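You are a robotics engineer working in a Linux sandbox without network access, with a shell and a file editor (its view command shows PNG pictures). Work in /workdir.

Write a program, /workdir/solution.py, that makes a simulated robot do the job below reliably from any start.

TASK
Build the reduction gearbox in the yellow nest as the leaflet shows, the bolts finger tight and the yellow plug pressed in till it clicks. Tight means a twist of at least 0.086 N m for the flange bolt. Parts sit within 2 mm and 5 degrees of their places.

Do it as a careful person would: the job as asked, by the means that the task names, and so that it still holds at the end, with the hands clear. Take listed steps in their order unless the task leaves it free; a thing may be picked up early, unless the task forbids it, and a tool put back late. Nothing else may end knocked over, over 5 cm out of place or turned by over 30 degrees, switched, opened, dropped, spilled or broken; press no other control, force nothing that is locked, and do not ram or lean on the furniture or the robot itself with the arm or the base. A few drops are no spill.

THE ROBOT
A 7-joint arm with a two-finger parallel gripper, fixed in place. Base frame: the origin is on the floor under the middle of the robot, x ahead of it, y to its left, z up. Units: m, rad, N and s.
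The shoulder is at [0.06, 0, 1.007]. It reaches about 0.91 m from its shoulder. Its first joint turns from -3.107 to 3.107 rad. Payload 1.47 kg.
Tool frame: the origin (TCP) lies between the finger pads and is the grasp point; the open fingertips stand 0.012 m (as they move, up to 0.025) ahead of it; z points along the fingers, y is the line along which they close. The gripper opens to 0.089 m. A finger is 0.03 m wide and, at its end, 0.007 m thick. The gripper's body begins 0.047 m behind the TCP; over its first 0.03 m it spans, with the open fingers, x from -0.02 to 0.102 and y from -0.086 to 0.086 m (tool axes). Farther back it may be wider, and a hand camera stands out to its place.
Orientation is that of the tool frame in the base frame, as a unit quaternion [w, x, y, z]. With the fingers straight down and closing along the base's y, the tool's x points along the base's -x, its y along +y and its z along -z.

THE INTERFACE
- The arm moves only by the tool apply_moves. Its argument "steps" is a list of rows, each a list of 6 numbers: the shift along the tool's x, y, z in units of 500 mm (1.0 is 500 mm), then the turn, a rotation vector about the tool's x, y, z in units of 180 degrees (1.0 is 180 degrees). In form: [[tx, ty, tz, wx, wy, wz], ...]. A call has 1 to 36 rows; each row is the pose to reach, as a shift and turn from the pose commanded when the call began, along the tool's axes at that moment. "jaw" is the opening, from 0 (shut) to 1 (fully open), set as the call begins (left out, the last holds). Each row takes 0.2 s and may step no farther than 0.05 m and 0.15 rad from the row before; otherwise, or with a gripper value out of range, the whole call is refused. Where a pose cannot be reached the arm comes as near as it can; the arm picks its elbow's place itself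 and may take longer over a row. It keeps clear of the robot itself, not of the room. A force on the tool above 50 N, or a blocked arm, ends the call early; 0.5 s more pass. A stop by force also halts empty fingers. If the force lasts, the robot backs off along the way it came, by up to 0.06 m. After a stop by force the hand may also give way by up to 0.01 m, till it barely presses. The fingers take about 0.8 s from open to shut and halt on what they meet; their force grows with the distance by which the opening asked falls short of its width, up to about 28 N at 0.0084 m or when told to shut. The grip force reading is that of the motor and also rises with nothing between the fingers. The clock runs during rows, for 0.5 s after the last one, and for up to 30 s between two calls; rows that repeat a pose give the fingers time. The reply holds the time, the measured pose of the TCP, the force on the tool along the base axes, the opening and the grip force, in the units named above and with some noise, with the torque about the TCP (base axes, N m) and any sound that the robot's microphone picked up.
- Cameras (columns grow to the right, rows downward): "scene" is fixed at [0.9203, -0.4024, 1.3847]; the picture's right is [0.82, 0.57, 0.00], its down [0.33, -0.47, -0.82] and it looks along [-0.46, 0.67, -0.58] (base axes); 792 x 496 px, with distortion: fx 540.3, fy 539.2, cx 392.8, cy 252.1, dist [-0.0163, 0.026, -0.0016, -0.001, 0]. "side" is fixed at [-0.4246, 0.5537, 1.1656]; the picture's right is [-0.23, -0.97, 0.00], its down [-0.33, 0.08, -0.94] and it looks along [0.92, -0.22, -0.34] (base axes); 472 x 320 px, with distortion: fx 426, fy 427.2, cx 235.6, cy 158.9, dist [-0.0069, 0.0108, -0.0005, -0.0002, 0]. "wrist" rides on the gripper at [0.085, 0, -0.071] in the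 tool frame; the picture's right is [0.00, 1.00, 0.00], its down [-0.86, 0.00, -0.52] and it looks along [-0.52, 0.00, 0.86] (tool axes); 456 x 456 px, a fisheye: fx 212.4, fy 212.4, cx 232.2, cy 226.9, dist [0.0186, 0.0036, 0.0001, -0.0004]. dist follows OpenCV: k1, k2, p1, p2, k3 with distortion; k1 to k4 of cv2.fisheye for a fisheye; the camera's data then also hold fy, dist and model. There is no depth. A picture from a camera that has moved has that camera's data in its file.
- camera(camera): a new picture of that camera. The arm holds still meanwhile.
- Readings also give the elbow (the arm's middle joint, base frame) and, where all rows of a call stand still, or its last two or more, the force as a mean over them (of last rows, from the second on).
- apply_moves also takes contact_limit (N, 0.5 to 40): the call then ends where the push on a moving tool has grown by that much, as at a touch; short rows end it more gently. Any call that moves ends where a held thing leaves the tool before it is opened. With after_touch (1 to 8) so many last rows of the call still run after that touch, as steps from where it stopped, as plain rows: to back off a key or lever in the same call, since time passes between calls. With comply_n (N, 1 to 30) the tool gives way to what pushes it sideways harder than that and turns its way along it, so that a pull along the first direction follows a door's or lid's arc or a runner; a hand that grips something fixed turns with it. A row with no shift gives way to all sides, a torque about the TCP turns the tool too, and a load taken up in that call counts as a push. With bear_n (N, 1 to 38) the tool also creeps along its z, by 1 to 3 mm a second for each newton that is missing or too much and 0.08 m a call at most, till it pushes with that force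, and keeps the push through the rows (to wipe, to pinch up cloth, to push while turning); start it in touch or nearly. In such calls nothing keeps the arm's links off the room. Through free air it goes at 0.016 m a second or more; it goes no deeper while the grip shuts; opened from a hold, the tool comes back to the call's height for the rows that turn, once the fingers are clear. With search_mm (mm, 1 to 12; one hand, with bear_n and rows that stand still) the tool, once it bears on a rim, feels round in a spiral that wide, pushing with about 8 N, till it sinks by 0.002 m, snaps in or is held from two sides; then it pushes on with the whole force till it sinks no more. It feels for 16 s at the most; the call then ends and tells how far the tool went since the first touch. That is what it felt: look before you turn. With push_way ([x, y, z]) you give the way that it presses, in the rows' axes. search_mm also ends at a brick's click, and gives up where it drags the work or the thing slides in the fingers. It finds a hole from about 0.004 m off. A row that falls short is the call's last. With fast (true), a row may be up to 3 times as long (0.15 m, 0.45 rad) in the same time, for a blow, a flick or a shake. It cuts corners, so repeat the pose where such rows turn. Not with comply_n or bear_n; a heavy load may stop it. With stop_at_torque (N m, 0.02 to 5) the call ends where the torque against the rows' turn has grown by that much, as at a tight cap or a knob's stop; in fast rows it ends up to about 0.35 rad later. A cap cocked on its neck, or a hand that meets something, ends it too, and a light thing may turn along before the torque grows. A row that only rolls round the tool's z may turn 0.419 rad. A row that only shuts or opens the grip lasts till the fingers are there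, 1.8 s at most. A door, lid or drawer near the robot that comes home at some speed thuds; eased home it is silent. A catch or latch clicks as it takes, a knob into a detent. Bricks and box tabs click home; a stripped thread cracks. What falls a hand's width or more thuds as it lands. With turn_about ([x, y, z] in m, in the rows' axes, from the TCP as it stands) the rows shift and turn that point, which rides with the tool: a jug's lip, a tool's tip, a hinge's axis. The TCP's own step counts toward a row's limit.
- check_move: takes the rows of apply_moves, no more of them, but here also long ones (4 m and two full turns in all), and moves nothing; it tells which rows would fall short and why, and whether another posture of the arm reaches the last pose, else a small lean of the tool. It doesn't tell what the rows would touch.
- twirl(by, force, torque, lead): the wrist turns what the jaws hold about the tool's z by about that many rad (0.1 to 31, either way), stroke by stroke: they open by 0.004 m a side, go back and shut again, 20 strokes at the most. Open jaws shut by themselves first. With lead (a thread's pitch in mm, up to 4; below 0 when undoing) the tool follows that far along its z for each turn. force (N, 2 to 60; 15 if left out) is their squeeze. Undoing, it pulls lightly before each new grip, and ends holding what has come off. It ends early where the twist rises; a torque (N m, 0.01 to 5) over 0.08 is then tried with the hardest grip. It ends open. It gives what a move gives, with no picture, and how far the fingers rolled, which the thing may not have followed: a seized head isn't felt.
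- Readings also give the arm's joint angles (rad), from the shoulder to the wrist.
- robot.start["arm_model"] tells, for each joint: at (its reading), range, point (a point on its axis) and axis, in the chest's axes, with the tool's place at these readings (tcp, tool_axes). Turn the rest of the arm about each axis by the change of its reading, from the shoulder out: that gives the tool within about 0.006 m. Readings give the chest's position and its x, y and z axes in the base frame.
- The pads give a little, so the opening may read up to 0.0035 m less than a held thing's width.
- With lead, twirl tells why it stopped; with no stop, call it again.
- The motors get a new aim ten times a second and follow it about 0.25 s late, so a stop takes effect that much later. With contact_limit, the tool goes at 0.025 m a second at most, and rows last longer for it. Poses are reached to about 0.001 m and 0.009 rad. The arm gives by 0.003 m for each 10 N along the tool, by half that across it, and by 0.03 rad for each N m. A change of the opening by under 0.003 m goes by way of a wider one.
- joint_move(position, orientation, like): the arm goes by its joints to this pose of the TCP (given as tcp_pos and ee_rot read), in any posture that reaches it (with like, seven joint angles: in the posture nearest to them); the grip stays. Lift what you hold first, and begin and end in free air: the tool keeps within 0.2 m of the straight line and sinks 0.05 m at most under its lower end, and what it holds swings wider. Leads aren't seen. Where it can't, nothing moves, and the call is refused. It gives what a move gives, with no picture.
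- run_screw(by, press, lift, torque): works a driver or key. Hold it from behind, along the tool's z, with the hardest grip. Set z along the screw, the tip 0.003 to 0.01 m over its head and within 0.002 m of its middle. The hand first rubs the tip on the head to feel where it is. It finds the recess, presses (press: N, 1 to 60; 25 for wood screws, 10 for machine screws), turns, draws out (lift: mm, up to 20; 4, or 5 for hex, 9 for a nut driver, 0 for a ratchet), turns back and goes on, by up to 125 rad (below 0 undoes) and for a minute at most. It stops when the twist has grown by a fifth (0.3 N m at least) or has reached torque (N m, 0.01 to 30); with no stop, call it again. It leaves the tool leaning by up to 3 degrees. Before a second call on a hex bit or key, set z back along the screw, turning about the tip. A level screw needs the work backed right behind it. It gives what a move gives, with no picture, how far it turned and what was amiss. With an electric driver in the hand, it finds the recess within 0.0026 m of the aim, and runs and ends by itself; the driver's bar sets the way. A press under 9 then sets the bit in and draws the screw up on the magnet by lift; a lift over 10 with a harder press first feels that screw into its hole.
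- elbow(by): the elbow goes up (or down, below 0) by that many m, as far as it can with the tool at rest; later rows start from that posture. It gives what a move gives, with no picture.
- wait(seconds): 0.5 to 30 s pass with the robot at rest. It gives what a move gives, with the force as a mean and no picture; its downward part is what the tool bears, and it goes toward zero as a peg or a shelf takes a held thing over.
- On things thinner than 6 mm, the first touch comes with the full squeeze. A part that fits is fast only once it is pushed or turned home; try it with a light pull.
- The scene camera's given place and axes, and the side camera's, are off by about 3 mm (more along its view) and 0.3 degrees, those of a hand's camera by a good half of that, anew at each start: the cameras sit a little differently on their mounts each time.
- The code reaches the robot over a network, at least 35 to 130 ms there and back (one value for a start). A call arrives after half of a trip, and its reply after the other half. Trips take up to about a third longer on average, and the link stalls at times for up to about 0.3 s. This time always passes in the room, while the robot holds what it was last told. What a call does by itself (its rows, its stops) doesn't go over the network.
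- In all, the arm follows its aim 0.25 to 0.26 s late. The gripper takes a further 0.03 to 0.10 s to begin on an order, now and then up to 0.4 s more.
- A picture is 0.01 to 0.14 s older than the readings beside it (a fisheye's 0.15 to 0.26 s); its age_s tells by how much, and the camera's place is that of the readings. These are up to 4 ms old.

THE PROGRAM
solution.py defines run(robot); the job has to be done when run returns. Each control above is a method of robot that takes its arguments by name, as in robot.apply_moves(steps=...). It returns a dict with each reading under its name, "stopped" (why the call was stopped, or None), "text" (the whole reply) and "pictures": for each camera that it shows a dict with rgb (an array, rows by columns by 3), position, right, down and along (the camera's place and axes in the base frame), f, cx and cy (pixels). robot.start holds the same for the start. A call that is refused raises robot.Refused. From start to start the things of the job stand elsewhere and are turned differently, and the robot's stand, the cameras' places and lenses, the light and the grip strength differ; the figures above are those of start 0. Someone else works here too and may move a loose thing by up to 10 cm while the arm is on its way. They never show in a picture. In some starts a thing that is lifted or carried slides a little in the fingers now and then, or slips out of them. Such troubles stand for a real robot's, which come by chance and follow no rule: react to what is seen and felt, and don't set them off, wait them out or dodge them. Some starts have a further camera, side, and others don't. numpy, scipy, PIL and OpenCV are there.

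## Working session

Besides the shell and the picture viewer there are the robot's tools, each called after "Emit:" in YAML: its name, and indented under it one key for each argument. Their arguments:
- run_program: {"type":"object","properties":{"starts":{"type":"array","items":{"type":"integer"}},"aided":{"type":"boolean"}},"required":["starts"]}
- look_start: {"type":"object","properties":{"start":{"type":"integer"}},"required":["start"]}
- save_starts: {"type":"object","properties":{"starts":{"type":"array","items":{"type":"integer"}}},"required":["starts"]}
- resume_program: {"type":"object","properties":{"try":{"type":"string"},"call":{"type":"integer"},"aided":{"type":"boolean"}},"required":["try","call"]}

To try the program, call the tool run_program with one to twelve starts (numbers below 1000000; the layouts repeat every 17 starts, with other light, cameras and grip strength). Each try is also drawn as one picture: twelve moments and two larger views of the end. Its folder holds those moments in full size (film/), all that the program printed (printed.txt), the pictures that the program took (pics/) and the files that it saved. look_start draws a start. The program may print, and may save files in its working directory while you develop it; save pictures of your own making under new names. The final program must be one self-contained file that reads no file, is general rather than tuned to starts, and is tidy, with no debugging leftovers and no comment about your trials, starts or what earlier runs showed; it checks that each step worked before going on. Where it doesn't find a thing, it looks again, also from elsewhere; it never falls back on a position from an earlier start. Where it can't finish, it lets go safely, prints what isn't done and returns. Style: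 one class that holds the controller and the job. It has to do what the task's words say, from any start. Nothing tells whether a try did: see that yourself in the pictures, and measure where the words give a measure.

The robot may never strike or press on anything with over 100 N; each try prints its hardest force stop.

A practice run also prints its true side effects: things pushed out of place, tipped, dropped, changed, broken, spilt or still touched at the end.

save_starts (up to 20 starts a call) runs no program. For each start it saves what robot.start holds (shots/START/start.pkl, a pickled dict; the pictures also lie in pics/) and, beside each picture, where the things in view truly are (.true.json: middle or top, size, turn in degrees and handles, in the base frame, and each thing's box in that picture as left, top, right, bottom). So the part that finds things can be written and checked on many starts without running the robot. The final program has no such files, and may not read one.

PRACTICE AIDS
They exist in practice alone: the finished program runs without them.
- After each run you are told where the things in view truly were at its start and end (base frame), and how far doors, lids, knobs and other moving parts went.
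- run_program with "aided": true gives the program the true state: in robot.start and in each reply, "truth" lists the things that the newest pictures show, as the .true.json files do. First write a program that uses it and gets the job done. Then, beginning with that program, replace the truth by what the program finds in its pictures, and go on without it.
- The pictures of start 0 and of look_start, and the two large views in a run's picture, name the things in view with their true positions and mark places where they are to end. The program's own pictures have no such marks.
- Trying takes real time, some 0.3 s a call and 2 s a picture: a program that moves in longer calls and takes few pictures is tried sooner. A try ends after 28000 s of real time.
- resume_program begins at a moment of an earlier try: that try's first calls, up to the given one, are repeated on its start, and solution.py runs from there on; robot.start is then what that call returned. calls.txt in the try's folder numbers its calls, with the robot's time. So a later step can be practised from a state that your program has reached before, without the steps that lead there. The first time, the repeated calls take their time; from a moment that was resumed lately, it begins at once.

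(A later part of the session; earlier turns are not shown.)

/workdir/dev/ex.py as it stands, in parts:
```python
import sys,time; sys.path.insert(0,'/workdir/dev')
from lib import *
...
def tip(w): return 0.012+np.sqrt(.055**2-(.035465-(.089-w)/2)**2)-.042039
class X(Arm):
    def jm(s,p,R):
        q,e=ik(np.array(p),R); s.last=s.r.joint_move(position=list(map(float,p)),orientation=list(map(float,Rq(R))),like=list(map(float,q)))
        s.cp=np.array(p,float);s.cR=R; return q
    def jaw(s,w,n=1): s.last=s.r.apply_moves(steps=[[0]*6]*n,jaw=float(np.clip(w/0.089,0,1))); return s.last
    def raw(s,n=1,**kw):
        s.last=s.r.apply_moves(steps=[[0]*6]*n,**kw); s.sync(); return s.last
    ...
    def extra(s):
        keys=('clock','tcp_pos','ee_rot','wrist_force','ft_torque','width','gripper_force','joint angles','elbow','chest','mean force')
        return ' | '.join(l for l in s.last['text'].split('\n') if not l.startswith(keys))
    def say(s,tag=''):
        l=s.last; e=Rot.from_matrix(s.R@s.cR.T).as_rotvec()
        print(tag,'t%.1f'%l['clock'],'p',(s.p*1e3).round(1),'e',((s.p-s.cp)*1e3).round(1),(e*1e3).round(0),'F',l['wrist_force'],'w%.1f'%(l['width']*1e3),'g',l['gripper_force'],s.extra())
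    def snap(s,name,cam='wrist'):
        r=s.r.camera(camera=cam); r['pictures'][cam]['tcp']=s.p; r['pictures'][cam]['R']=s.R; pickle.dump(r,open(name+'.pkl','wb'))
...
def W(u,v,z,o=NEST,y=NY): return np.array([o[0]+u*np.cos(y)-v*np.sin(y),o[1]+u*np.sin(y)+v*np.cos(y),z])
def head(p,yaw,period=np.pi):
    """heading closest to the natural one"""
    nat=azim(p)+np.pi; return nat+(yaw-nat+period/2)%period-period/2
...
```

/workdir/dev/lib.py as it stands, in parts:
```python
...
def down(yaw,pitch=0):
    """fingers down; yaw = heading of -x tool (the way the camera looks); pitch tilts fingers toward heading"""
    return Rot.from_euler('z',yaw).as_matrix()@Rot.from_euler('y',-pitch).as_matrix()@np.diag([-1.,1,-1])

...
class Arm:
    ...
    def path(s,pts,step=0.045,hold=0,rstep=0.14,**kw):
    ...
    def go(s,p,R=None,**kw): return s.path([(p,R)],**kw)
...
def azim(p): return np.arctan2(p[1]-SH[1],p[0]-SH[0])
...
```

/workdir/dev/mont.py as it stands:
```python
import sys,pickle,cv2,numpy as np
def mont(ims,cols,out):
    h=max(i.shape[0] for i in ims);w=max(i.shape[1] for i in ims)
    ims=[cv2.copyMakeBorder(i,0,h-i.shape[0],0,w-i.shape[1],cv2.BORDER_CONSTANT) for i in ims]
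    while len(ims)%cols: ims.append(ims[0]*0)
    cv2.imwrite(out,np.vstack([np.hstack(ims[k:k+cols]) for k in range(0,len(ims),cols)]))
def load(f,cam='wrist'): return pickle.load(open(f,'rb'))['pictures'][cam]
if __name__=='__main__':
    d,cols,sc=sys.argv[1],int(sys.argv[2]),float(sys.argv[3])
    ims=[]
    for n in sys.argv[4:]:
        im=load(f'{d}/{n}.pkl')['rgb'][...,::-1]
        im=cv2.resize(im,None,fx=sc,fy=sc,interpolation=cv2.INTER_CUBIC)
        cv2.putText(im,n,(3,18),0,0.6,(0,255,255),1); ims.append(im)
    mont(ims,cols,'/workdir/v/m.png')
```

View /workdir/v/m.png

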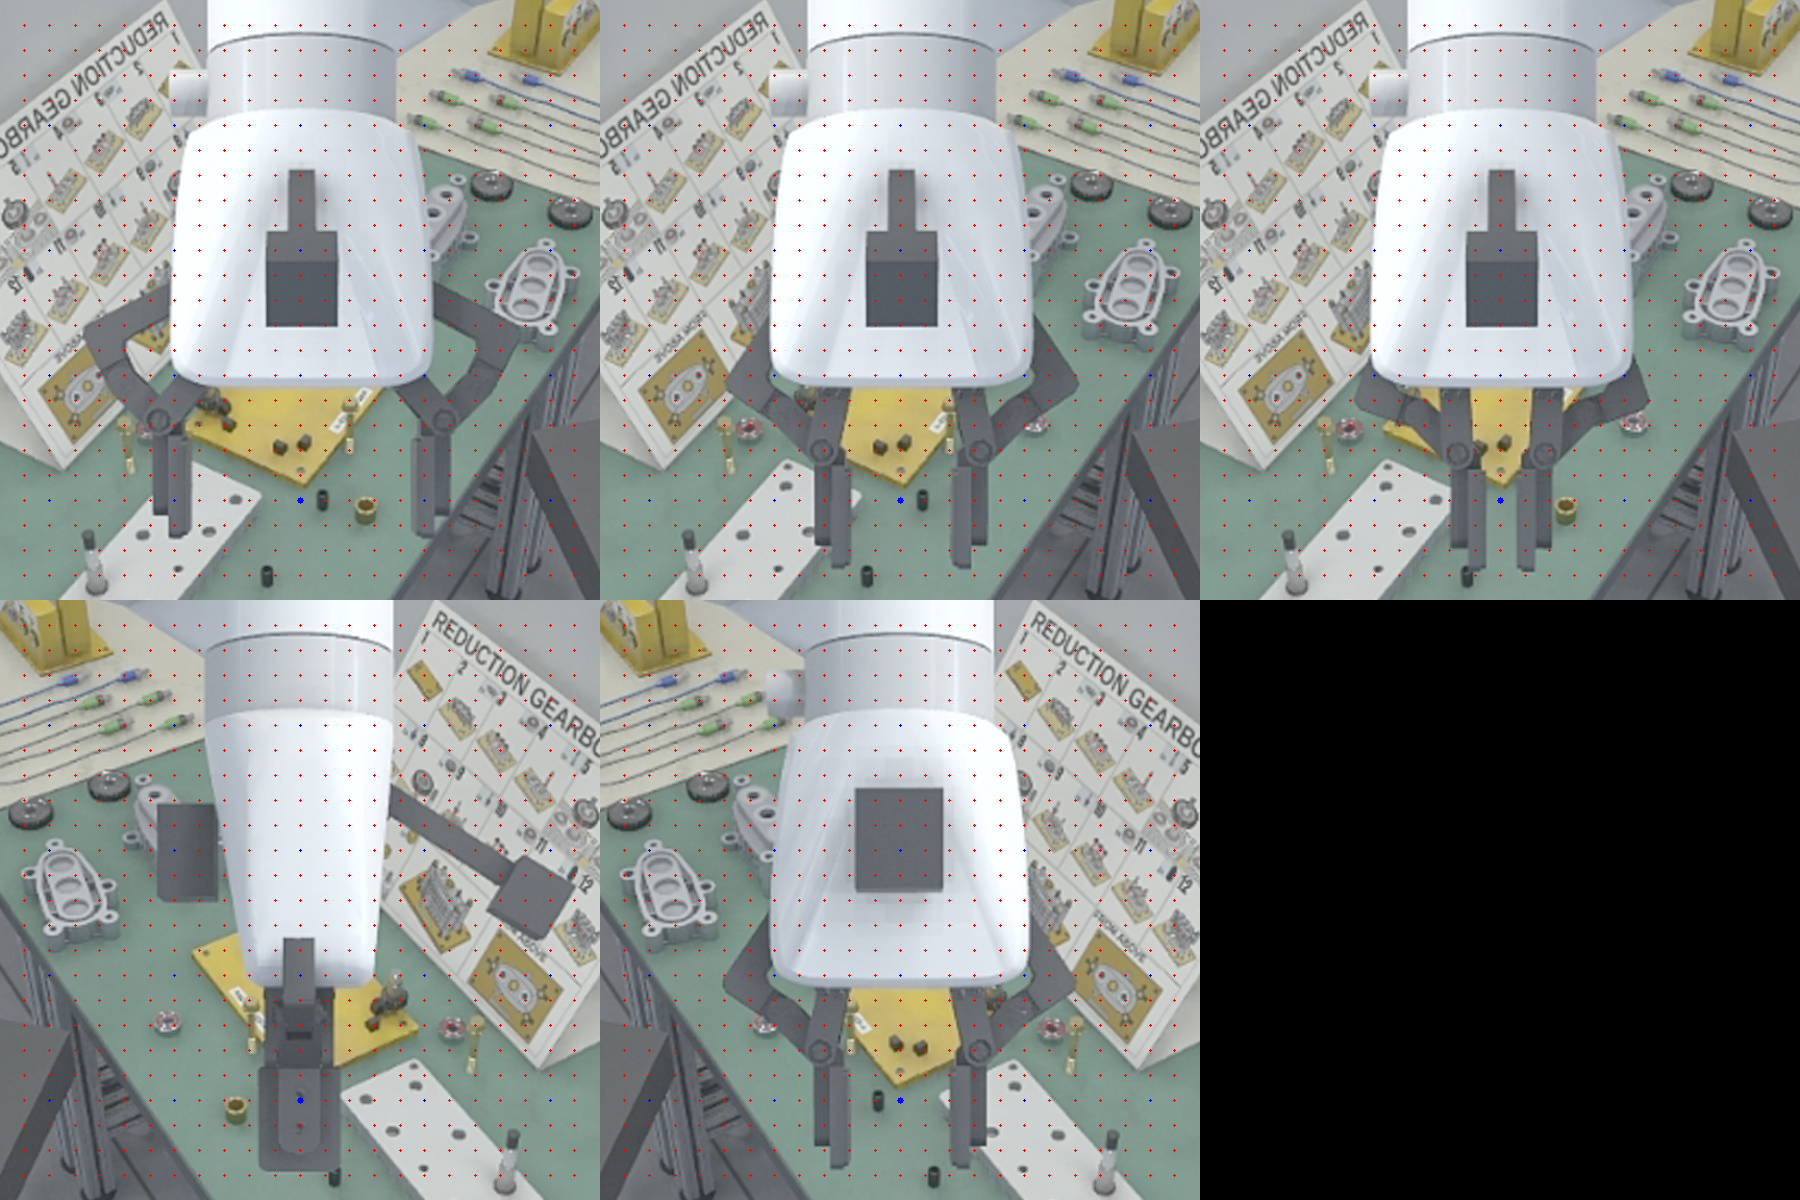

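```bash
cd /workdir
cat >> dev/ex.py <<'E'
def boxes(w):
    t=tip(w);h=w/2
    B=[(-.016,.016,h,h+.0075,t),(-.009,.009,h,h+.0145,t-.008),(-.014,.014,h-.004,h+.018,t-.041),(-.013,.013,h,h+.03,t-.05),(-.008,.008,h,h+.042,t-.058),(-.008,.008,0,h+.052,t-.064),
       (-.024,.032,0,.053,-.046),(-.04,.04,0,.053,-.075),(-.059,0,0,.018,-.081),(.073,.111,0,.016,-.065),(0,.1,0,.008,-.085)]
    return np.array(B)
def clearance(p,R,w,O):
    L=(O[:,:3]-p)@R; B=boxes(w); x,y,z=L[:,:1],abs(L[:,1:2]),L[:,2:]
    d=np.sqrt(np.maximum(np.maximum(B[:,0]-x,x-B[:,1]),0)**2+np.maximum(np.maximum(B[:,2]-y,y-B[:,3]),0)**2+np.maximum(z-B[:,4],0)**2)
    return (d.min(1)-O[:,3]).min()
def col(x,y,z0,z1,r):
    a=np.arange(12)*np.pi/6
    return np.array([[x+r*np.cos(b),y+r*np.sin(b),z,0.001] for z in np.r_[np.arange(z1,z0,-.006)] for b in a])
S6=dict(b0=(.253,.254,.73,.742,.014),b1=(.539,-.043,.73,.742,.014),b2=(.699,.043,.73,.742,.014),b3=(.482,.063,.73,.742,.014),b4=(.533,.313,.73,.742,.014),b5=(.447,.023,.73,.742,.014),
  inp=(.546,.024,.73,.818,.008),lay=(.471,.318,.742,.799,.012),drv=(.611,.120,.74,.828,.008),g0=(-.005,.541,.73,.742,.025),g1=(.067,.613,.73,.742,.025),sp=(.351,.158,.73,.748,.0105),
  d0=(.388,.179,.73,.752,.006),d1=(.459,.104,.73,.752,.006),t0=(.3445,.243,.73,.802,.009),t1=(.556,.268,.73,.802,.009),t2=(.606,-.034,.73,.802,.009),plug=(.327,.4743,.73,.744,.0125))
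def obst(S,skip):
    u,v=np.meshgrid(np.arange(-.2,.22,.01),np.arange(0,.27,.01))
    L=np.array([[*W(a,.143+b*.577,.73+b),0.003] for a,b in zip(u.ravel(),v.ravel())])
    return np.vstack([col(*v) for k,v in S.items() if k not in skip]+[L])
def bestyaw(g,w,O):
    nat=azim(g)+np.pi; c=[(min(clearance(g,down(nat+d),w,O),.012)-.001*abs(d),nat+d) for d in np.arange(-2.6,2.61,.1)]
    s,y=max(c); return y,s
def pick2(a,S,name,gone,ztip,d,op=None,clear=.88,yaw=None):
    P=S[name]; g=np.array([P[0],P[1],ztip+tip(d)]); op=op or d+.014
    y,s=bestyaw(g,op,obst(S,gone+[name])); R=down(y if yaw is None else yaw); gone.append(name)
    if a.cp[2]<clear-.001: a.go([*a.cp[:2],clear])
    a.jm([*g[:2],max(clear,g[2]+.03)],R); a.jaw(op)
    a.go(g+[0,0,.02]); a.go(g,step=.01,hold=3)
    a.jaw(0); off=a.R.T@(np.array([P[0],P[1],a.p[2]])-a.p); off[1]=0
    below=a.p[2]-P[2]; w=a.last['width']
    a.go([*g[:2],max(clear,g[2]+.07)],hold=3); print(name,'clear %.0f'%(s*1e3),'wt',a.last['mean force'][2],'w',w,a.last['width'],a.last['stopped'] or ''); a.snap(name+'_hand')
    return off,below
def put(a,name,T,zmouth,depth,yaw,off,below,clear=.88,lim=5):
    """foot 4 mm over the mouth, then down by contact"""
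    R=down(head(T,yaw)); t=np.array([T[0],T[1],zmouth+.004+below])-R@off
    a.jm([*t[:2],max(clear,t[2]+.02)],R)
    if a.last['stopped']: print('JM',a.last['stopped']); raise SystemExit
    a.go(t,hold=4); e=a.p-t; a.snap(name+'_over')
    a.go(t-[0,0,.004+depth],step=.005,hold=2,contact_limit=lim)
    print('   e',(e*1e3).round(1),'->',((a.p-t)[:2]*1e3).round(1),'foot %.1f'%((a.p[2]-below-.742)*1e3),'F',a.last['wrist_force'],'STOP' if a.last['stopped'] else '')
    return t
def bear(a,below,n=8,rows=5,**kw):
    p=a.p; a.raw(rows,bear_n=n,**kw); print('   bear',n,'foot %.1f'%((a.p[2]-below-.742)*1e3),'moved',((a.p-p)*1e3).round(1),'F',a.last['wrist_force'],'w',a.last['width'],a.extra().split('|',1)[1:] )
def leave(a,name,w,z=.88):
    a.jaw(w); a.go([*a.cp[:2],max(z,a.cp[2]+.04)],hold=3); a.snap(name+'_after')
E
cat > solution.py <<'E'
import sys; sys.path.insert(0,'/workdir/dev')
from ex import *
def run(robot):
    a=X(robot); S=S6; gone=[]; N=.742
    for n,u in (('b0',0),('b3',.0375),('b5',-.0375)):
        off,bl=pick2(a,S,n,gone,.735,.028)
        put(a,n,W(u,0,0),N+.022,.005,NY,off,bl); leave(a,n,.034)
    off,bl=pick2(a,S,'drv',gone,.790,.012,clear=.9)
    put(a,'drv',W(.0375,0,0),N+.026,.014,NY,off,bl,clear=.93); bear(a,bl); leave(a,'drv',.03,.91)
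    off,bl=pick2(a,S,'g0',gone,.733,.049)
    put(a,'g0',W(.0375,0,0),N+.104,.078,NY,off,bl,clear=.91); bear(a,bl); leave(a,'g0',.056,.91)
    off,bl=pick2(a,S,'sp',gone,.735,.021)
    put(a,'sp',W(.0375,0,0),N+.104,.066,NY,off,bl,clear=.91); bear(a,bl); leave(a,'sp',.03,.91)
E
```

```text
(no output)
```

```bash
cd /workdir; sed -i "s/'g0',gone,.733/'g0',gone,.735/" solution.py
```

```text
(no output)
```

Emit:
resume_program:
  try: "009_start6"
  call: 15
  aided: true

```text
start 6: the program ran to its end; ended at 144 s after 89 calls; force stops 0; side effects: none; picture: runs/012_start6/film.png
truly, at the start (base frame, m): lower reducer case middle [0.091, 0.415, 0.743], turned -58.0 degrees; reducer cover middle [0.173, 0.525, 0.757], turned -48.0 degrees; sealed ball bearing middle [0.253, 0.254, 0.736], turned 57.0 degrees; sealed ball bearing middle [0.539, -0.043, 0.736], turned -99.0 degrees; sealed ball bearing middle [0.482, 0.063, 0.736], turned 160.0 degrees; sealed ball bearing middle [0.533, 0.313, 0.736], turned 43.0 degrees; sealed ball bearing middle [0.447, 0.023, 0.736], turned -78.0 degrees; sealed ball bearing middle [0.699, 0.043, 0.736], turned 102.0 degrees; splined input shaft middle [0.546, 0.024, 0.774], turned 7.0 degrees; short layshaft middle [0.471, 0.318, 0.771], turned -43.0 degrees; plain drive shaft middle [0.611, 0.12, 0.784], turned -45.0 degrees; reducer gear middle [-0.005, 0.541, 0.736], turned -26.0 degrees; reducer gear middle [0.067, 0.613, 0.736], turned 117.0 degrees; brass spacer tube middle [0.351, 0.158, 0.739], turned -114.0 degrees; black dowel middle [0.388, 0.179, 0.741], turned 147.0 degrees; black dowel middle [0.459, 0.104, 0.741], turned 133.0 degrees
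truly, at the end (base frame, m): lower reducer case middle [0.375, 0.332, 0.755], turned -46.0 degrees; reducer cover middle [0.173, 0.525, 0.757], turned -48.0 degrees; sealed ball bearing middle [0.374, 0.331, 0.762], turned 143.0 degrees; sealed ball bearing middle [0.539, -0.043, 0.736], turned -99.0 degrees; sealed ball bearing middle [0.4, 0.304, 0.762], turned 25.0 degrees; sealed ball bearing middle [0.533, 0.313, 0.736], turned 43.0 degrees; sealed ball bearing middle [0.348, 0.358, 0.765], turned 33.0 degrees; sealed ball bearing middle [0.699, 0.043, 0.736], turned 102.0 degrees; splined input shaft middle [0.546, 0.024, 0.774], turned 7.0 degrees; short layshaft middle [0.471, 0.318, 0.771], turned -43.0 degrees; plain drive shaft middle [0.4, 0.304, 0.8], turned -102.0 degrees; reducer gear middle [0.4, 0.304, 0.777], turned -168.0 degrees; reducer gear middle [0.067, 0.613, 0.736], turned 117.0 degrees; brass spacer tube middle [0.4, 0.304, 0.792], turned 173.0 degrees; black dowel middle [0.388, 0.179, 0.741], turned 147.0 degrees; black dowel middle [0.459, 0.104, 0.741], turned 133.0 degrees
b0 clear 12 wt 0.08 w 0.0281 0.0281 
   e [-0.   0.1  0.1] -> [0.5 0.4] foot 20.7 F [0.0, 0.6, -0.5] STOP
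b3 clear 8 wt 0.24 w 0.0278 0.0278 
   e [ 0.6  0.8 -0.8] -> [0.4 0.2] foot 16.1 F [-0.2, 1.0, 1.3] 
b5 clear 12 wt -0.15 w 0.0281 0.0281 
   e [ 2.1 -0.1 -1.3] -> [ 0.8 -0.4] foot 20.8 F [0.3, -1.1, 0.5] STOP
drv clear 12 wt -0.53 w 0.0114 0.0114 
   e [-2.3  0.2  2. ] -> [0.  0.8] foot 14.2 F [0.3, -0.6, 0.0] STOP
   bear 8 foot 14.1 moved [ 0.4  0.1 -0.1] F [-2.1, -2.5, 7.9] w 0.0114 []
g0 clear 12 wt -1.19 w 0.0495 0.0495 
   e [-0.8  1.1  1.2] -> [0.5 0.6] foot 28.8 F [0.7, -0.3, -0.3] STOP
   bear 8 foot 28.7 moved [ 0.   0.1 -0.1] F [-0.6, -1.9, 4.5] w 0.0495 []
sp clear 12 wt 0.11 w 0.0207 0.0207 
   e [ 0.4 -1.7  0.3] -> [-0.  -0.7] foot 40.7 F [0.2, 0.5, -0.7] STOP
   bear 8 foot 40.7 moved [0.5 0.5 0. ] F [-1.1, -1.9, 6.8] w 0.0207 []
```

```bash
cd /workdir; python dev/mont.py runs/012_start6 4 1 b5_over b5_after drv_hand drv_over g0_over g0_after sp_over sp_after; tail -1 runs/012_start6/calls.txt
```

```text
104 144.4 s camera
```

View /workdir/v/m.png

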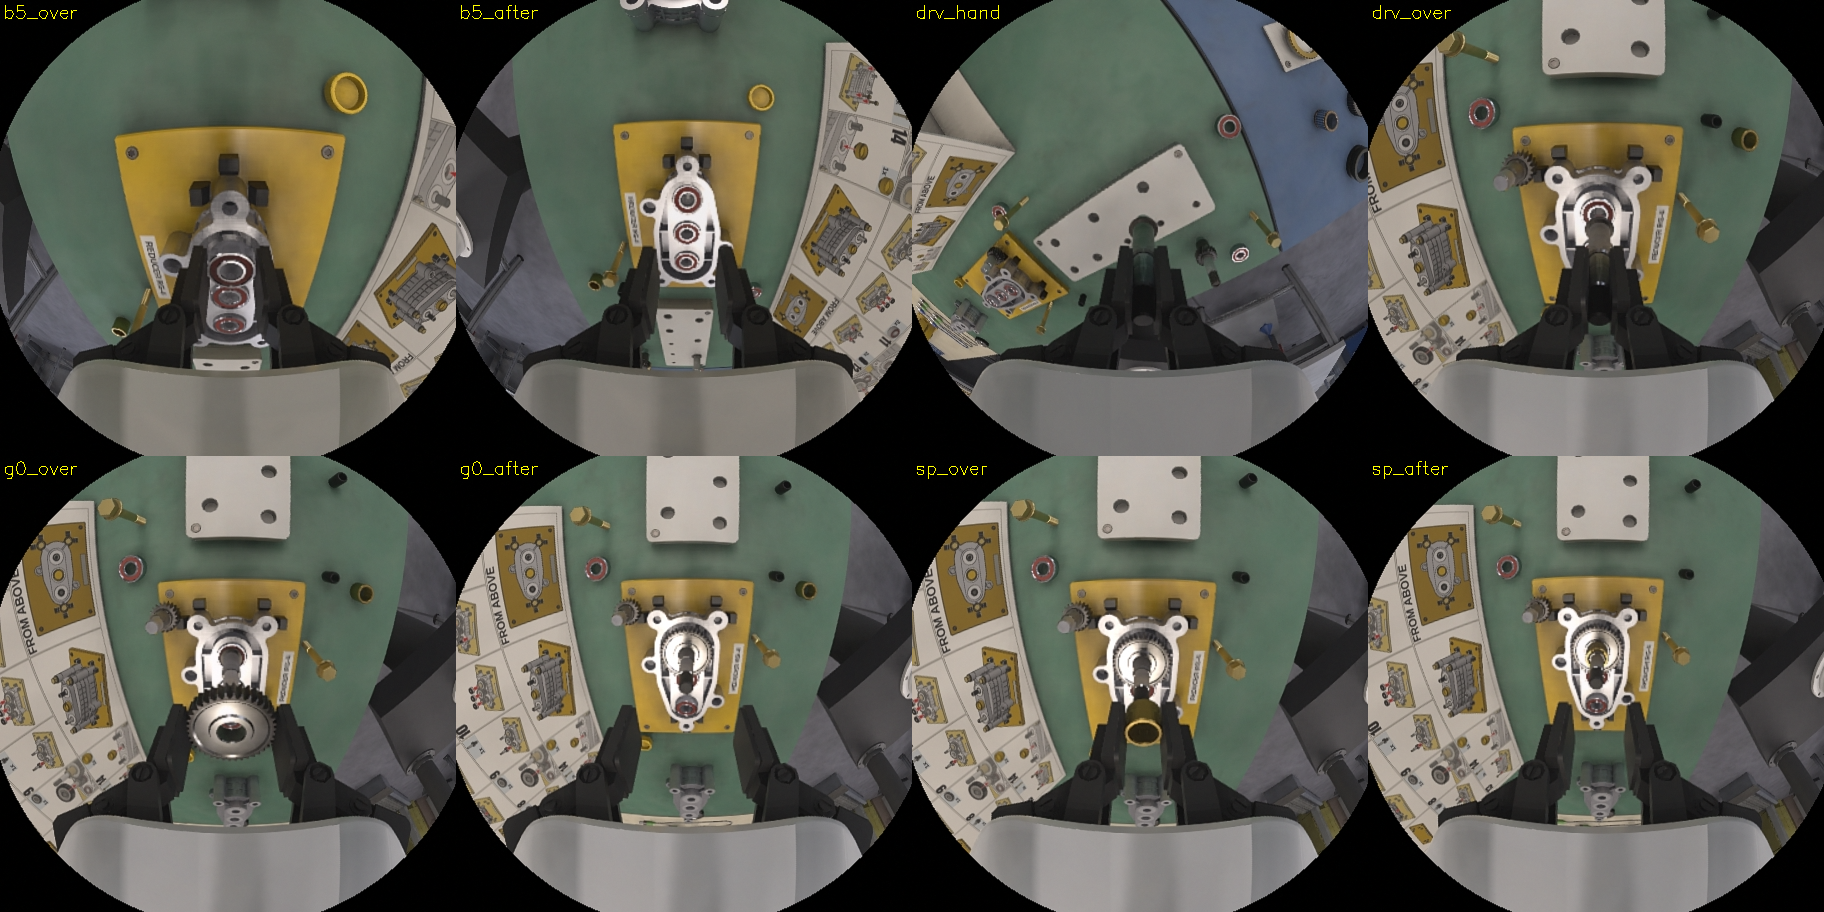

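```bash
cd /workdir; cat > solution.py <<'E'
import sys; sys.path.insert(0,'/workdir/dev')
from ex import *
import ex
def run(robot):
    a=X(robot); S=S6; gone=['b0','b3','b5','drv','g0','sp']; N=.742
    C=lambda u,v:W(u,v,0,np.array([.3740,.3310]),np.radians(-45.7))
    S['asm']=(*C(.0375,0)[:2],N,N+.102,.008); S['asm2']=(*C(.0375,0)[:2],N,N+.042,.025); S['asm3']=(*C(.068,.03)[:2],N,N+.026,.01)
    off,bl=pick2(a,S,'lay',gone,N+.034,.015,clear=.9)
    put(a,'lay',C(0,0),N+.042,.031,NY,off,bl,clear=.93); bear(a,bl); leave(a,'lay',.03,.91)
    off,bl=pick2(a,S,'g1',gone,.734,.049)
    put(a,'g1',C(0,0),N+.071,.028,NY,off,bl,clear=.91); bear(a,bl); leave(a,'g1',.056,.91)
    off,bl=pick2(a,S,'inp',gone,.780,.012,clear=.92)
    put(a,'inp',C(-.0375,0),N+.03,.016,NY,off,bl,clear=.95); bear(a,bl); leave(a,'inp',.03,.91)
    for n,u,top in (('b1',0,.071),('b2',.0375,.102),('b4',-.0375,.105)):
        off,bl=pick2(a,S,n,gone,.733,.028)
        put(a,n,C(u,0),N+top,top-.057,NY,off,bl,clear=.91); bear(a,bl); leave(a,n,.034,.91)
    for n,(u,v),hd in (('d0',(.018,.04),NY-np.pi/2),('d1',(-.03,-.036),NY-np.pi/2)):
        x,y,*r=S[n]
        off,bl=pick2(a,S,n,gone,.745,.012)
        put(a,n,C(u,v),N+.026,.014,hd,off,bl,clear=.91); bear(a,bl); leave(a,n,.018,.91)
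E
```

```text
(no output)
```

Emit:
resume_program:
  try: "012_start6"
  call: 104
  aided: true

```text
start 6: the program ran to its end; ended at 313 s after 121 calls; force stops 0; side effects: none; picture: runs/013_start6/film.png
truly, at the start (base frame, m): lower reducer case middle [0.091, 0.415, 0.743], turned -58.0 degrees; reducer cover middle [0.173, 0.525, 0.757], turned -48.0 degrees; sealed ball bearing middle [0.253, 0.254, 0.736], turned 57.0 degrees; sealed ball bearing middle [0.539, -0.043, 0.736], turned -99.0 degrees; sealed ball bearing middle [0.482, 0.063, 0.736], turned 160.0 degrees; sealed ball bearing middle [0.533, 0.313, 0.736], turned 43.0 degrees; sealed ball bearing middle [0.447, 0.023, 0.736], turned -78.0 degrees; sealed ball bearing middle [0.699, 0.043, 0.736], turned 102.0 degrees; splined input shaft middle [0.546, 0.024, 0.774], turned 7.0 degrees; short layshaft middle [0.471, 0.318, 0.771], turned -43.0 degrees; plain drive shaft middle [0.611, 0.12, 0.784], turned -45.0 degrees; reducer gear middle [-0.005, 0.541, 0.736], turned -26.0 degrees; reducer gear middle [0.067, 0.613, 0.736], turned 117.0 degrees; brass spacer tube middle [0.351, 0.158, 0.739], turned -114.0 degrees; black dowel middle [0.388, 0.179, 0.741], turned 147.0 degrees; black dowel middle [0.459, 0.104, 0.741], turned 133.0 degrees
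truly, at the end (base frame, m): lower reducer case middle [0.375, 0.332, 0.755], turned -46.0 degrees; reducer cover middle [0.173, 0.525, 0.757], turned -48.0 degrees; sealed ball bearing middle [0.185, 0.289, 0.736], turned 62.0 degrees; sealed ball bearing middle [0.375, 0.331, 0.807], turned 41.0 degrees; sealed ball bearing middle [0.4, 0.304, 0.762], turned 24.0 degrees; sealed ball bearing middle [0.346, 0.359, 0.777], turned 68.0 degrees; sealed ball bearing middle [0.347, 0.357, 0.765], turned 31.0 degrees; sealed ball bearing middle [0.4, 0.304, 0.807], turned 52.0 degrees; splined input shaft middle [-0.134, 0.587, 0.742], turned -32.0 degrees; short layshaft middle [0.375, 0.331, 0.785], turned 60.0 degrees; plain drive shaft middle [0.4, 0.304, 0.8], turned -102.0 degrees; reducer gear middle [0.4, 0.304, 0.777], turned -168.0 degrees; reducer gear middle [0.375, 0.331, 0.792], turned 159.0 degrees; brass spacer tube middle [0.401, 0.304, 0.792], turned 173.0 degrees; black dowel middle [0.415, 0.346, 0.767], turned -178.0 degrees; black dowel middle [0.327, 0.327, 0.767], turned 164.0 degrees
lay clear 12 wt -0.56 w 0.0145 0.0145 
   e [-1.4 -1.3  0.1] -> [-0.8  0.9] foot 14.0 F [0.6, -0.4, -0.1] STOP
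   bear 8 foot 13.8 moved [ 0.5  0.5 -0.2] F [-1.7, -1.2, 7.3] w 0.0145 []
g1 clear 12 wt -0.91 w 0.049 0.049 
   e [0.3 0.1 1.6] -> [ 0.6 -0.3] foot 45.0 F [0.6, 1.2, 0.5] STOP
   bear 8 foot 45.0 moved [0.3 0.3 0. ] F [-1.2, -1.2, 5.6] w 0.0488 []
inp clear 12 wt -1.17 w 0.0122 0.0122 
   e [-2.3  1.8  0.9] -> [-0.9  1.4] foot 31.1 F [-1.2, -0.1, 0.6] STOP
   bear 8 foot 30.3 moved [ 0.5  0.3 -0.8] F [-2.0, -0.5, 6.1] w 0.0122 []
b1 clear 12 wt -0.14 w 0.0278 0.0278 
   e [-0.6  0.4 -0.5] -> [0.8 0.2] foot 58.8 F [-0.2, 0.7, 0.4] STOP
   bear 8 foot 58.8 moved [0.4 0.9 0. ] F [-1.5, 0.3, 6.7] w 0.0278 []
b2 clear 12 wt 0.17 w 0.0277 0.0277 
   e [ 0.9 -0.   0.8] -> [-0.4 -0.1] foot 59.3 F [-0.4, 0.0, 0.0] STOP
   bear 8 foot 59.2 moved [ 0.4  0.5 -0.1] F [-1.1, -2.1, 8.0] w 0.0277 []
b4 clear 7 wt 0.11 w 0.028 0.028 
   e [ 0.2  0.6 -0.4] -> [0.1 0.4] foot 57.8 F [-0.4, -0.6, 0.2] 
   bear 8 foot 40.6 moved [ -0.7   0.3 -17.2] F [0.2, 0.1, -0.4] w 0.028 []
d0 clear 12 wt 0.15 w 0.012 0.012 
   e [-0.5  2.9 -0. ] -> [-0.5  1.4] foot 26.0 F [0.0, 0.7, -0.5] STOP
   bear 8 foot 16.4 moved [ 1.2 -0.9 -9.6] F [2.5, -2.8, 1.0] w 0.012 []
d1 clear 12 wt 0.37 w 0.0121 0.0121 
   e [-0.4 -0.5 -0.4] -> [ 0.5 -0.3] foot 14.0 F [-0.7, 0.1, 0.0] STOP
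   bear 8 foot 13.9 moved [ 0.   0.  -0.1] F [-2.8, -2.5, 6.7] w 0.0121 []
```

```bash
cd /workdir; python dev/mont.py runs/013_start6 4 1 lay_over lay_after g1_after inp_hand inp_over inp_after d0_over d1_after; tail -1 runs/013_start6/calls.txt; ls runs/013_start6/film
```

```text
225 312.5 s camera
00_18s.png
01_35s.png
02_53s.png
03_76s.png
04_94s.png
05_113s.png
06_134s.png
07_161s.png
08_190s.png
09_238s.png
10_280s.png
11_313s.png
```

View /workdir/v/m.png

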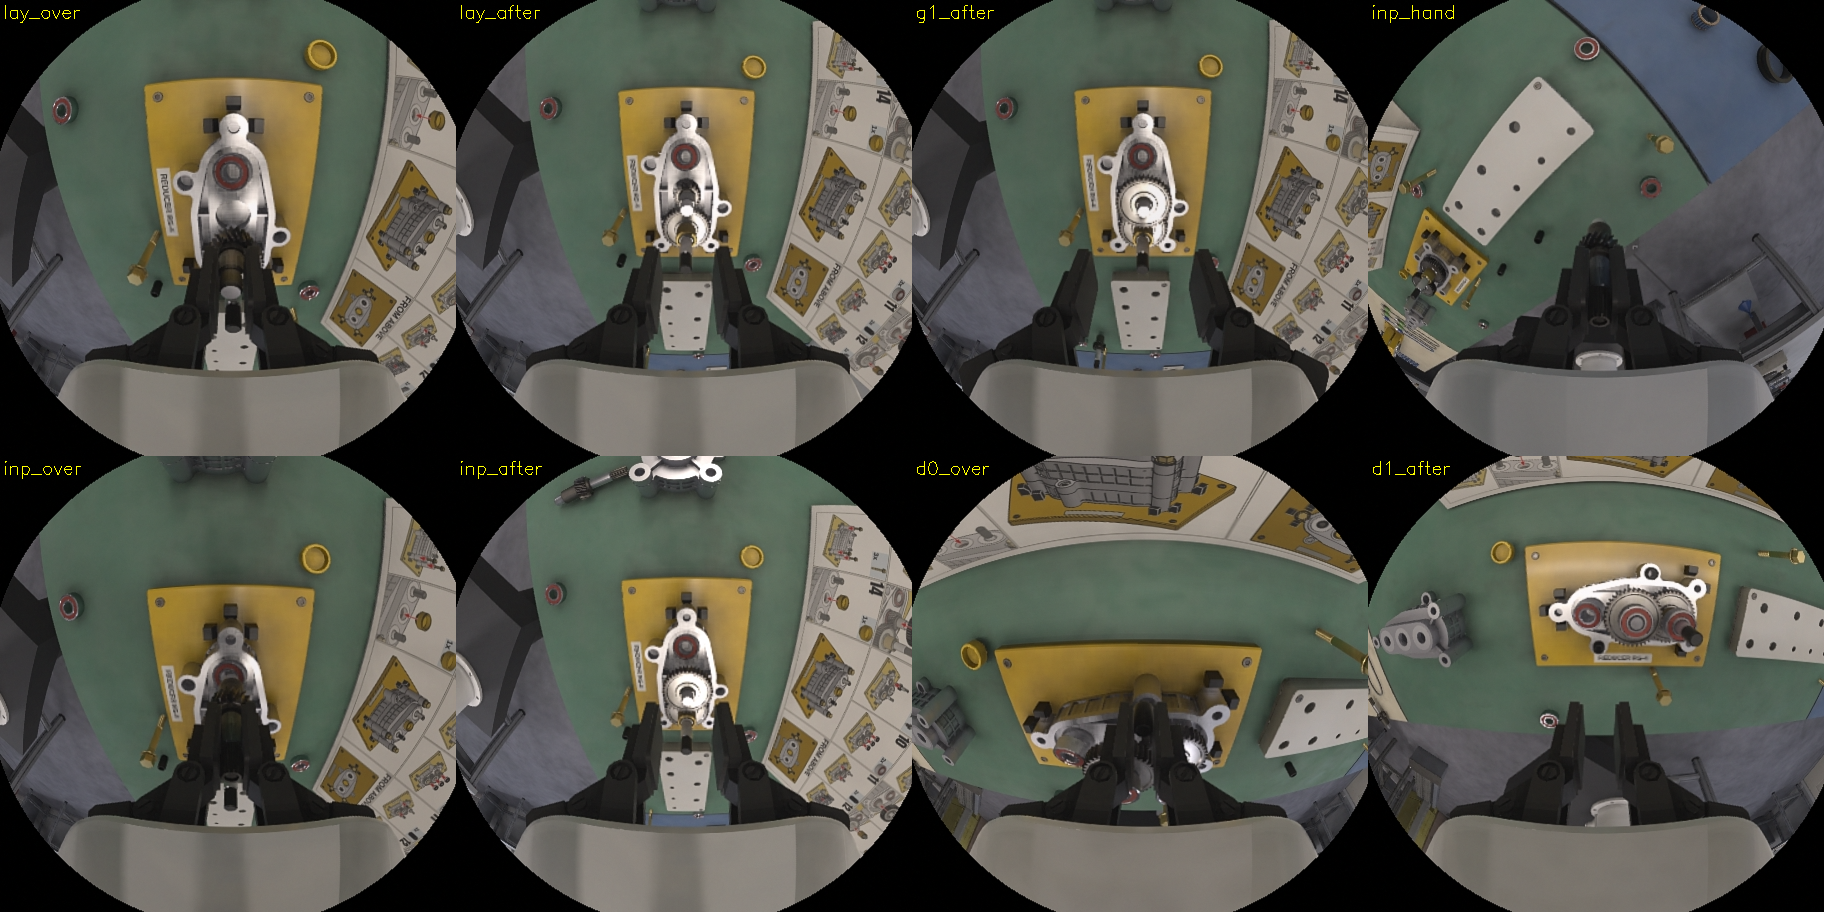

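```bash
cd /workdir; cat >> dev/ex.py <<'E'
def things(r):
    T=r.get('truth'); return T if isinstance(T,list) else T['things']
def near(a,P,word,say=None):
    r=a.r.camera(camera='wrist'); T=[t for t in things(r) if word in t['name']]
    t=min(T,key=lambda t:np.linalg.norm(np.array(t['centre'][:len(P)])-P))
    if say: print('   ',say,t['centre'],'tilt',t.get('tilt'),'yaw',t['yaw'])
    return t
def press(a,T,z,yaw,n=15,name='press'):
    a.jaw(0); R=a.cR if yaw is None else down(head(T,yaw))
    a.go([*T[:2],z+.008+tip(0)],R,hold=2); a.go([*T[:2],z-.004+tip(0)],step=.003,contact_limit=6); print('   touch tip %.1f'%((a.p[2]-tip(0)-.742)*1e3))
    bear(a,tip(0),n,8); a.go([*T[:2],.87],jaw=1,hold=3)
E
cat > solution.py <<'E'
import sys; sys.path.insert(0,'/workdir/dev')
from ex import *
def run(robot):
    a=X(robot); S=S6; gone=[]; N=.742
    co=np.array([.08997,.41327]); cy=np.radians(-57.92)
    g=W(.018,.0077,0.730+.010+tip(.0835),co,cy); h=head(g,cy); R=down(h)
    a.jm(g+[0,0,.12],R); near(a,co,'case','case'); a.go(g+[0,0,.03]); a.go(g,step=.01,hold=2); a.jaw(0); a.go(g+[0,0,.1])
    t=W(.018,.0077,g[2]+.012); a.jm(t+[0,0,.09],down(h-cy+NY)); a.go(t+[0,0,.024],hold=3)
    a.go(t-[0,0,.003],step=.005,contact_limit=6); bear(a,g[2]-.73); a.jaw(1); a.go(t+[0,0,.1],hold=3)
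    for n,u in (('b0',0),('b3',.0375),('b5',-.0375)):
        a.go([*a.cp[:2],.9]); a.jm([*S[n][:2],.9],down(azim(S[n])+np.pi)); S[n]=(*near(a,S[n][:2],'bearing',n)['centre'][:2],*S[n][2:])
        off,bl=pick2(a,S,n,gone,.736,.028)
        put(a,n,W(u,0,0),N+.022,.005,NY,off,bl); leave(a,n,.034)
        if near(a,W(u,0,.76),'bearing','placed')['centre'][2]>.7625:
            press(a,W(u,0,0),N+.03,None); near(a,W(u,0,.76),'bearing','pressed'); a.snap(n+'_pressed')
E
```

```text
(no output)
```

Emit:
run_program:
  starts: [6]
  aided: true

```text
start 6: the program ran to its end; ended at 90 s after 73 calls; force stops 0; side effects: none; picture: runs/014_start6/film.png
truly, at the start (base frame, m): lower reducer case middle [0.091, 0.415, 0.743], turned -58.0 degrees; reducer cover middle [0.173, 0.525, 0.757], turned -48.0 degrees; sealed ball bearing middle [0.253, 0.254, 0.736], turned 57.0 degrees; sealed ball bearing middle [0.539, -0.043, 0.736], turned -99.0 degrees; sealed ball bearing middle [0.482, 0.063, 0.736], turned 160.0 degrees; sealed ball bearing middle [0.533, 0.313, 0.736], turned 43.0 degrees; sealed ball bearing middle [0.447, 0.023, 0.736], turned -78.0 degrees; sealed ball bearing middle [0.699, 0.043, 0.736], turned 102.0 degrees; splined input shaft middle [0.546, 0.024, 0.774], turned 7.0 degrees; short layshaft middle [0.471, 0.318, 0.771], turned -43.0 degrees; plain drive shaft middle [0.611, 0.12, 0.784], turned -45.0 degrees; reducer gear middle [-0.005, 0.541, 0.736], turned -26.0 degrees; reducer gear middle [0.067, 0.613, 0.736], turned 117.0 degrees; brass spacer tube middle [0.351, 0.158, 0.739], turned -114.0 degrees; black dowel middle [0.388, 0.179, 0.741], turned 147.0 degrees; black dowel middle [0.459, 0.104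, 0.741], turned 133.0 degrees
truly, at the end (base frame, m): lower reducer case middle [0.375, 0.332, 0.755], turned -45.0 degrees; reducer cover middle [0.173, 0.525, 0.757], turned -48.0 degrees; sealed ball bearing middle [0.374, 0.331, 0.762], turned 140.0 degrees; sealed ball bearing middle [0.539, -0.043, 0.736], turned -99.0 degrees; sealed ball bearing middle [0.4, 0.304, 0.762], turned 25.0 degrees; sealed ball bearing middle [0.533, 0.313, 0.736], turned 43.0 degrees; sealed ball bearing middle [0.347, 0.357, 0.762], turned 31.0 degrees; sealed ball bearing middle [0.699, 0.043, 0.736], turned 102.0 degrees; splined input shaft middle [0.546, 0.024, 0.774], turned 7.0 degrees; short layshaft middle [0.471, 0.318, 0.771], turned -43.0 degrees; plain drive shaft middle [0.611, 0.12, 0.784], turned -45.0 degrees; reducer gear middle [-0.005, 0.541, 0.736], turned -26.0 degrees; reducer gear middle [0.067, 0.613, 0.736], turned 117.0 degrees; brass spacer tube middle [0.351, 0.158, 0.739], turned -114.0 degrees; black dowel middle [0.388, 0.179, 0.741], turned 147.0 degrees; black dowel middle [0.459, 0.104, 0.741], turned 133.0 degrees
    case [0.091, 0.415, 0.743] tilt 0 yaw -58.0
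   bear 8 foot 0.7 moved [ 0.6  0.6 -0.4] F [-0.3, -1.3, 2.9] w 0.0826 []
    b0 [0.253, 0.254, 0.736] tilt 0 yaw 57.0
b0 clear 12 wt 0.13 w 0.0281 0.0281 
   e [ 1.1 -0.8  0.2] -> [1.  0.5] foot 17.0 F [-0.3, 0.6, -0.2] 
    placed [0.374, 0.331, 0.762] tilt 0 yaw 140.0
    b3 [0.482, 0.063, 0.736] tilt 0 yaw 160.0
b3 clear 8 wt -0.28 w 0.0282 0.0282 
   e [ 0.1  1.  -0.7] -> [ 0.4 -0.2] foot 16.2 F [0.4, 0.4, -0.8] 
    placed [0.4, 0.304, 0.762] tilt 0 yaw 25.0
    b5 [0.447, 0.023, 0.736] tilt 0 yaw -78.0
b5 clear 12 wt 0.04 w 0.0282 0.0282 
   e [-2.2 -1.2  0. ] -> [-1.2 -0.8] foot 21.6 F [0.1, 0.6, -0.1] STOP
    placed [0.348, 0.358, 0.766] tilt 18 yaw 30.0
   touch tip 31.1
   bear 15 foot 30.7 moved [ 0.5  1.4 -0.4] F [-1.5, -2.6, 15.1] w 0.0001 []
    pressed [0.347, 0.357, 0.762] tilt 0 yaw 31.0
```

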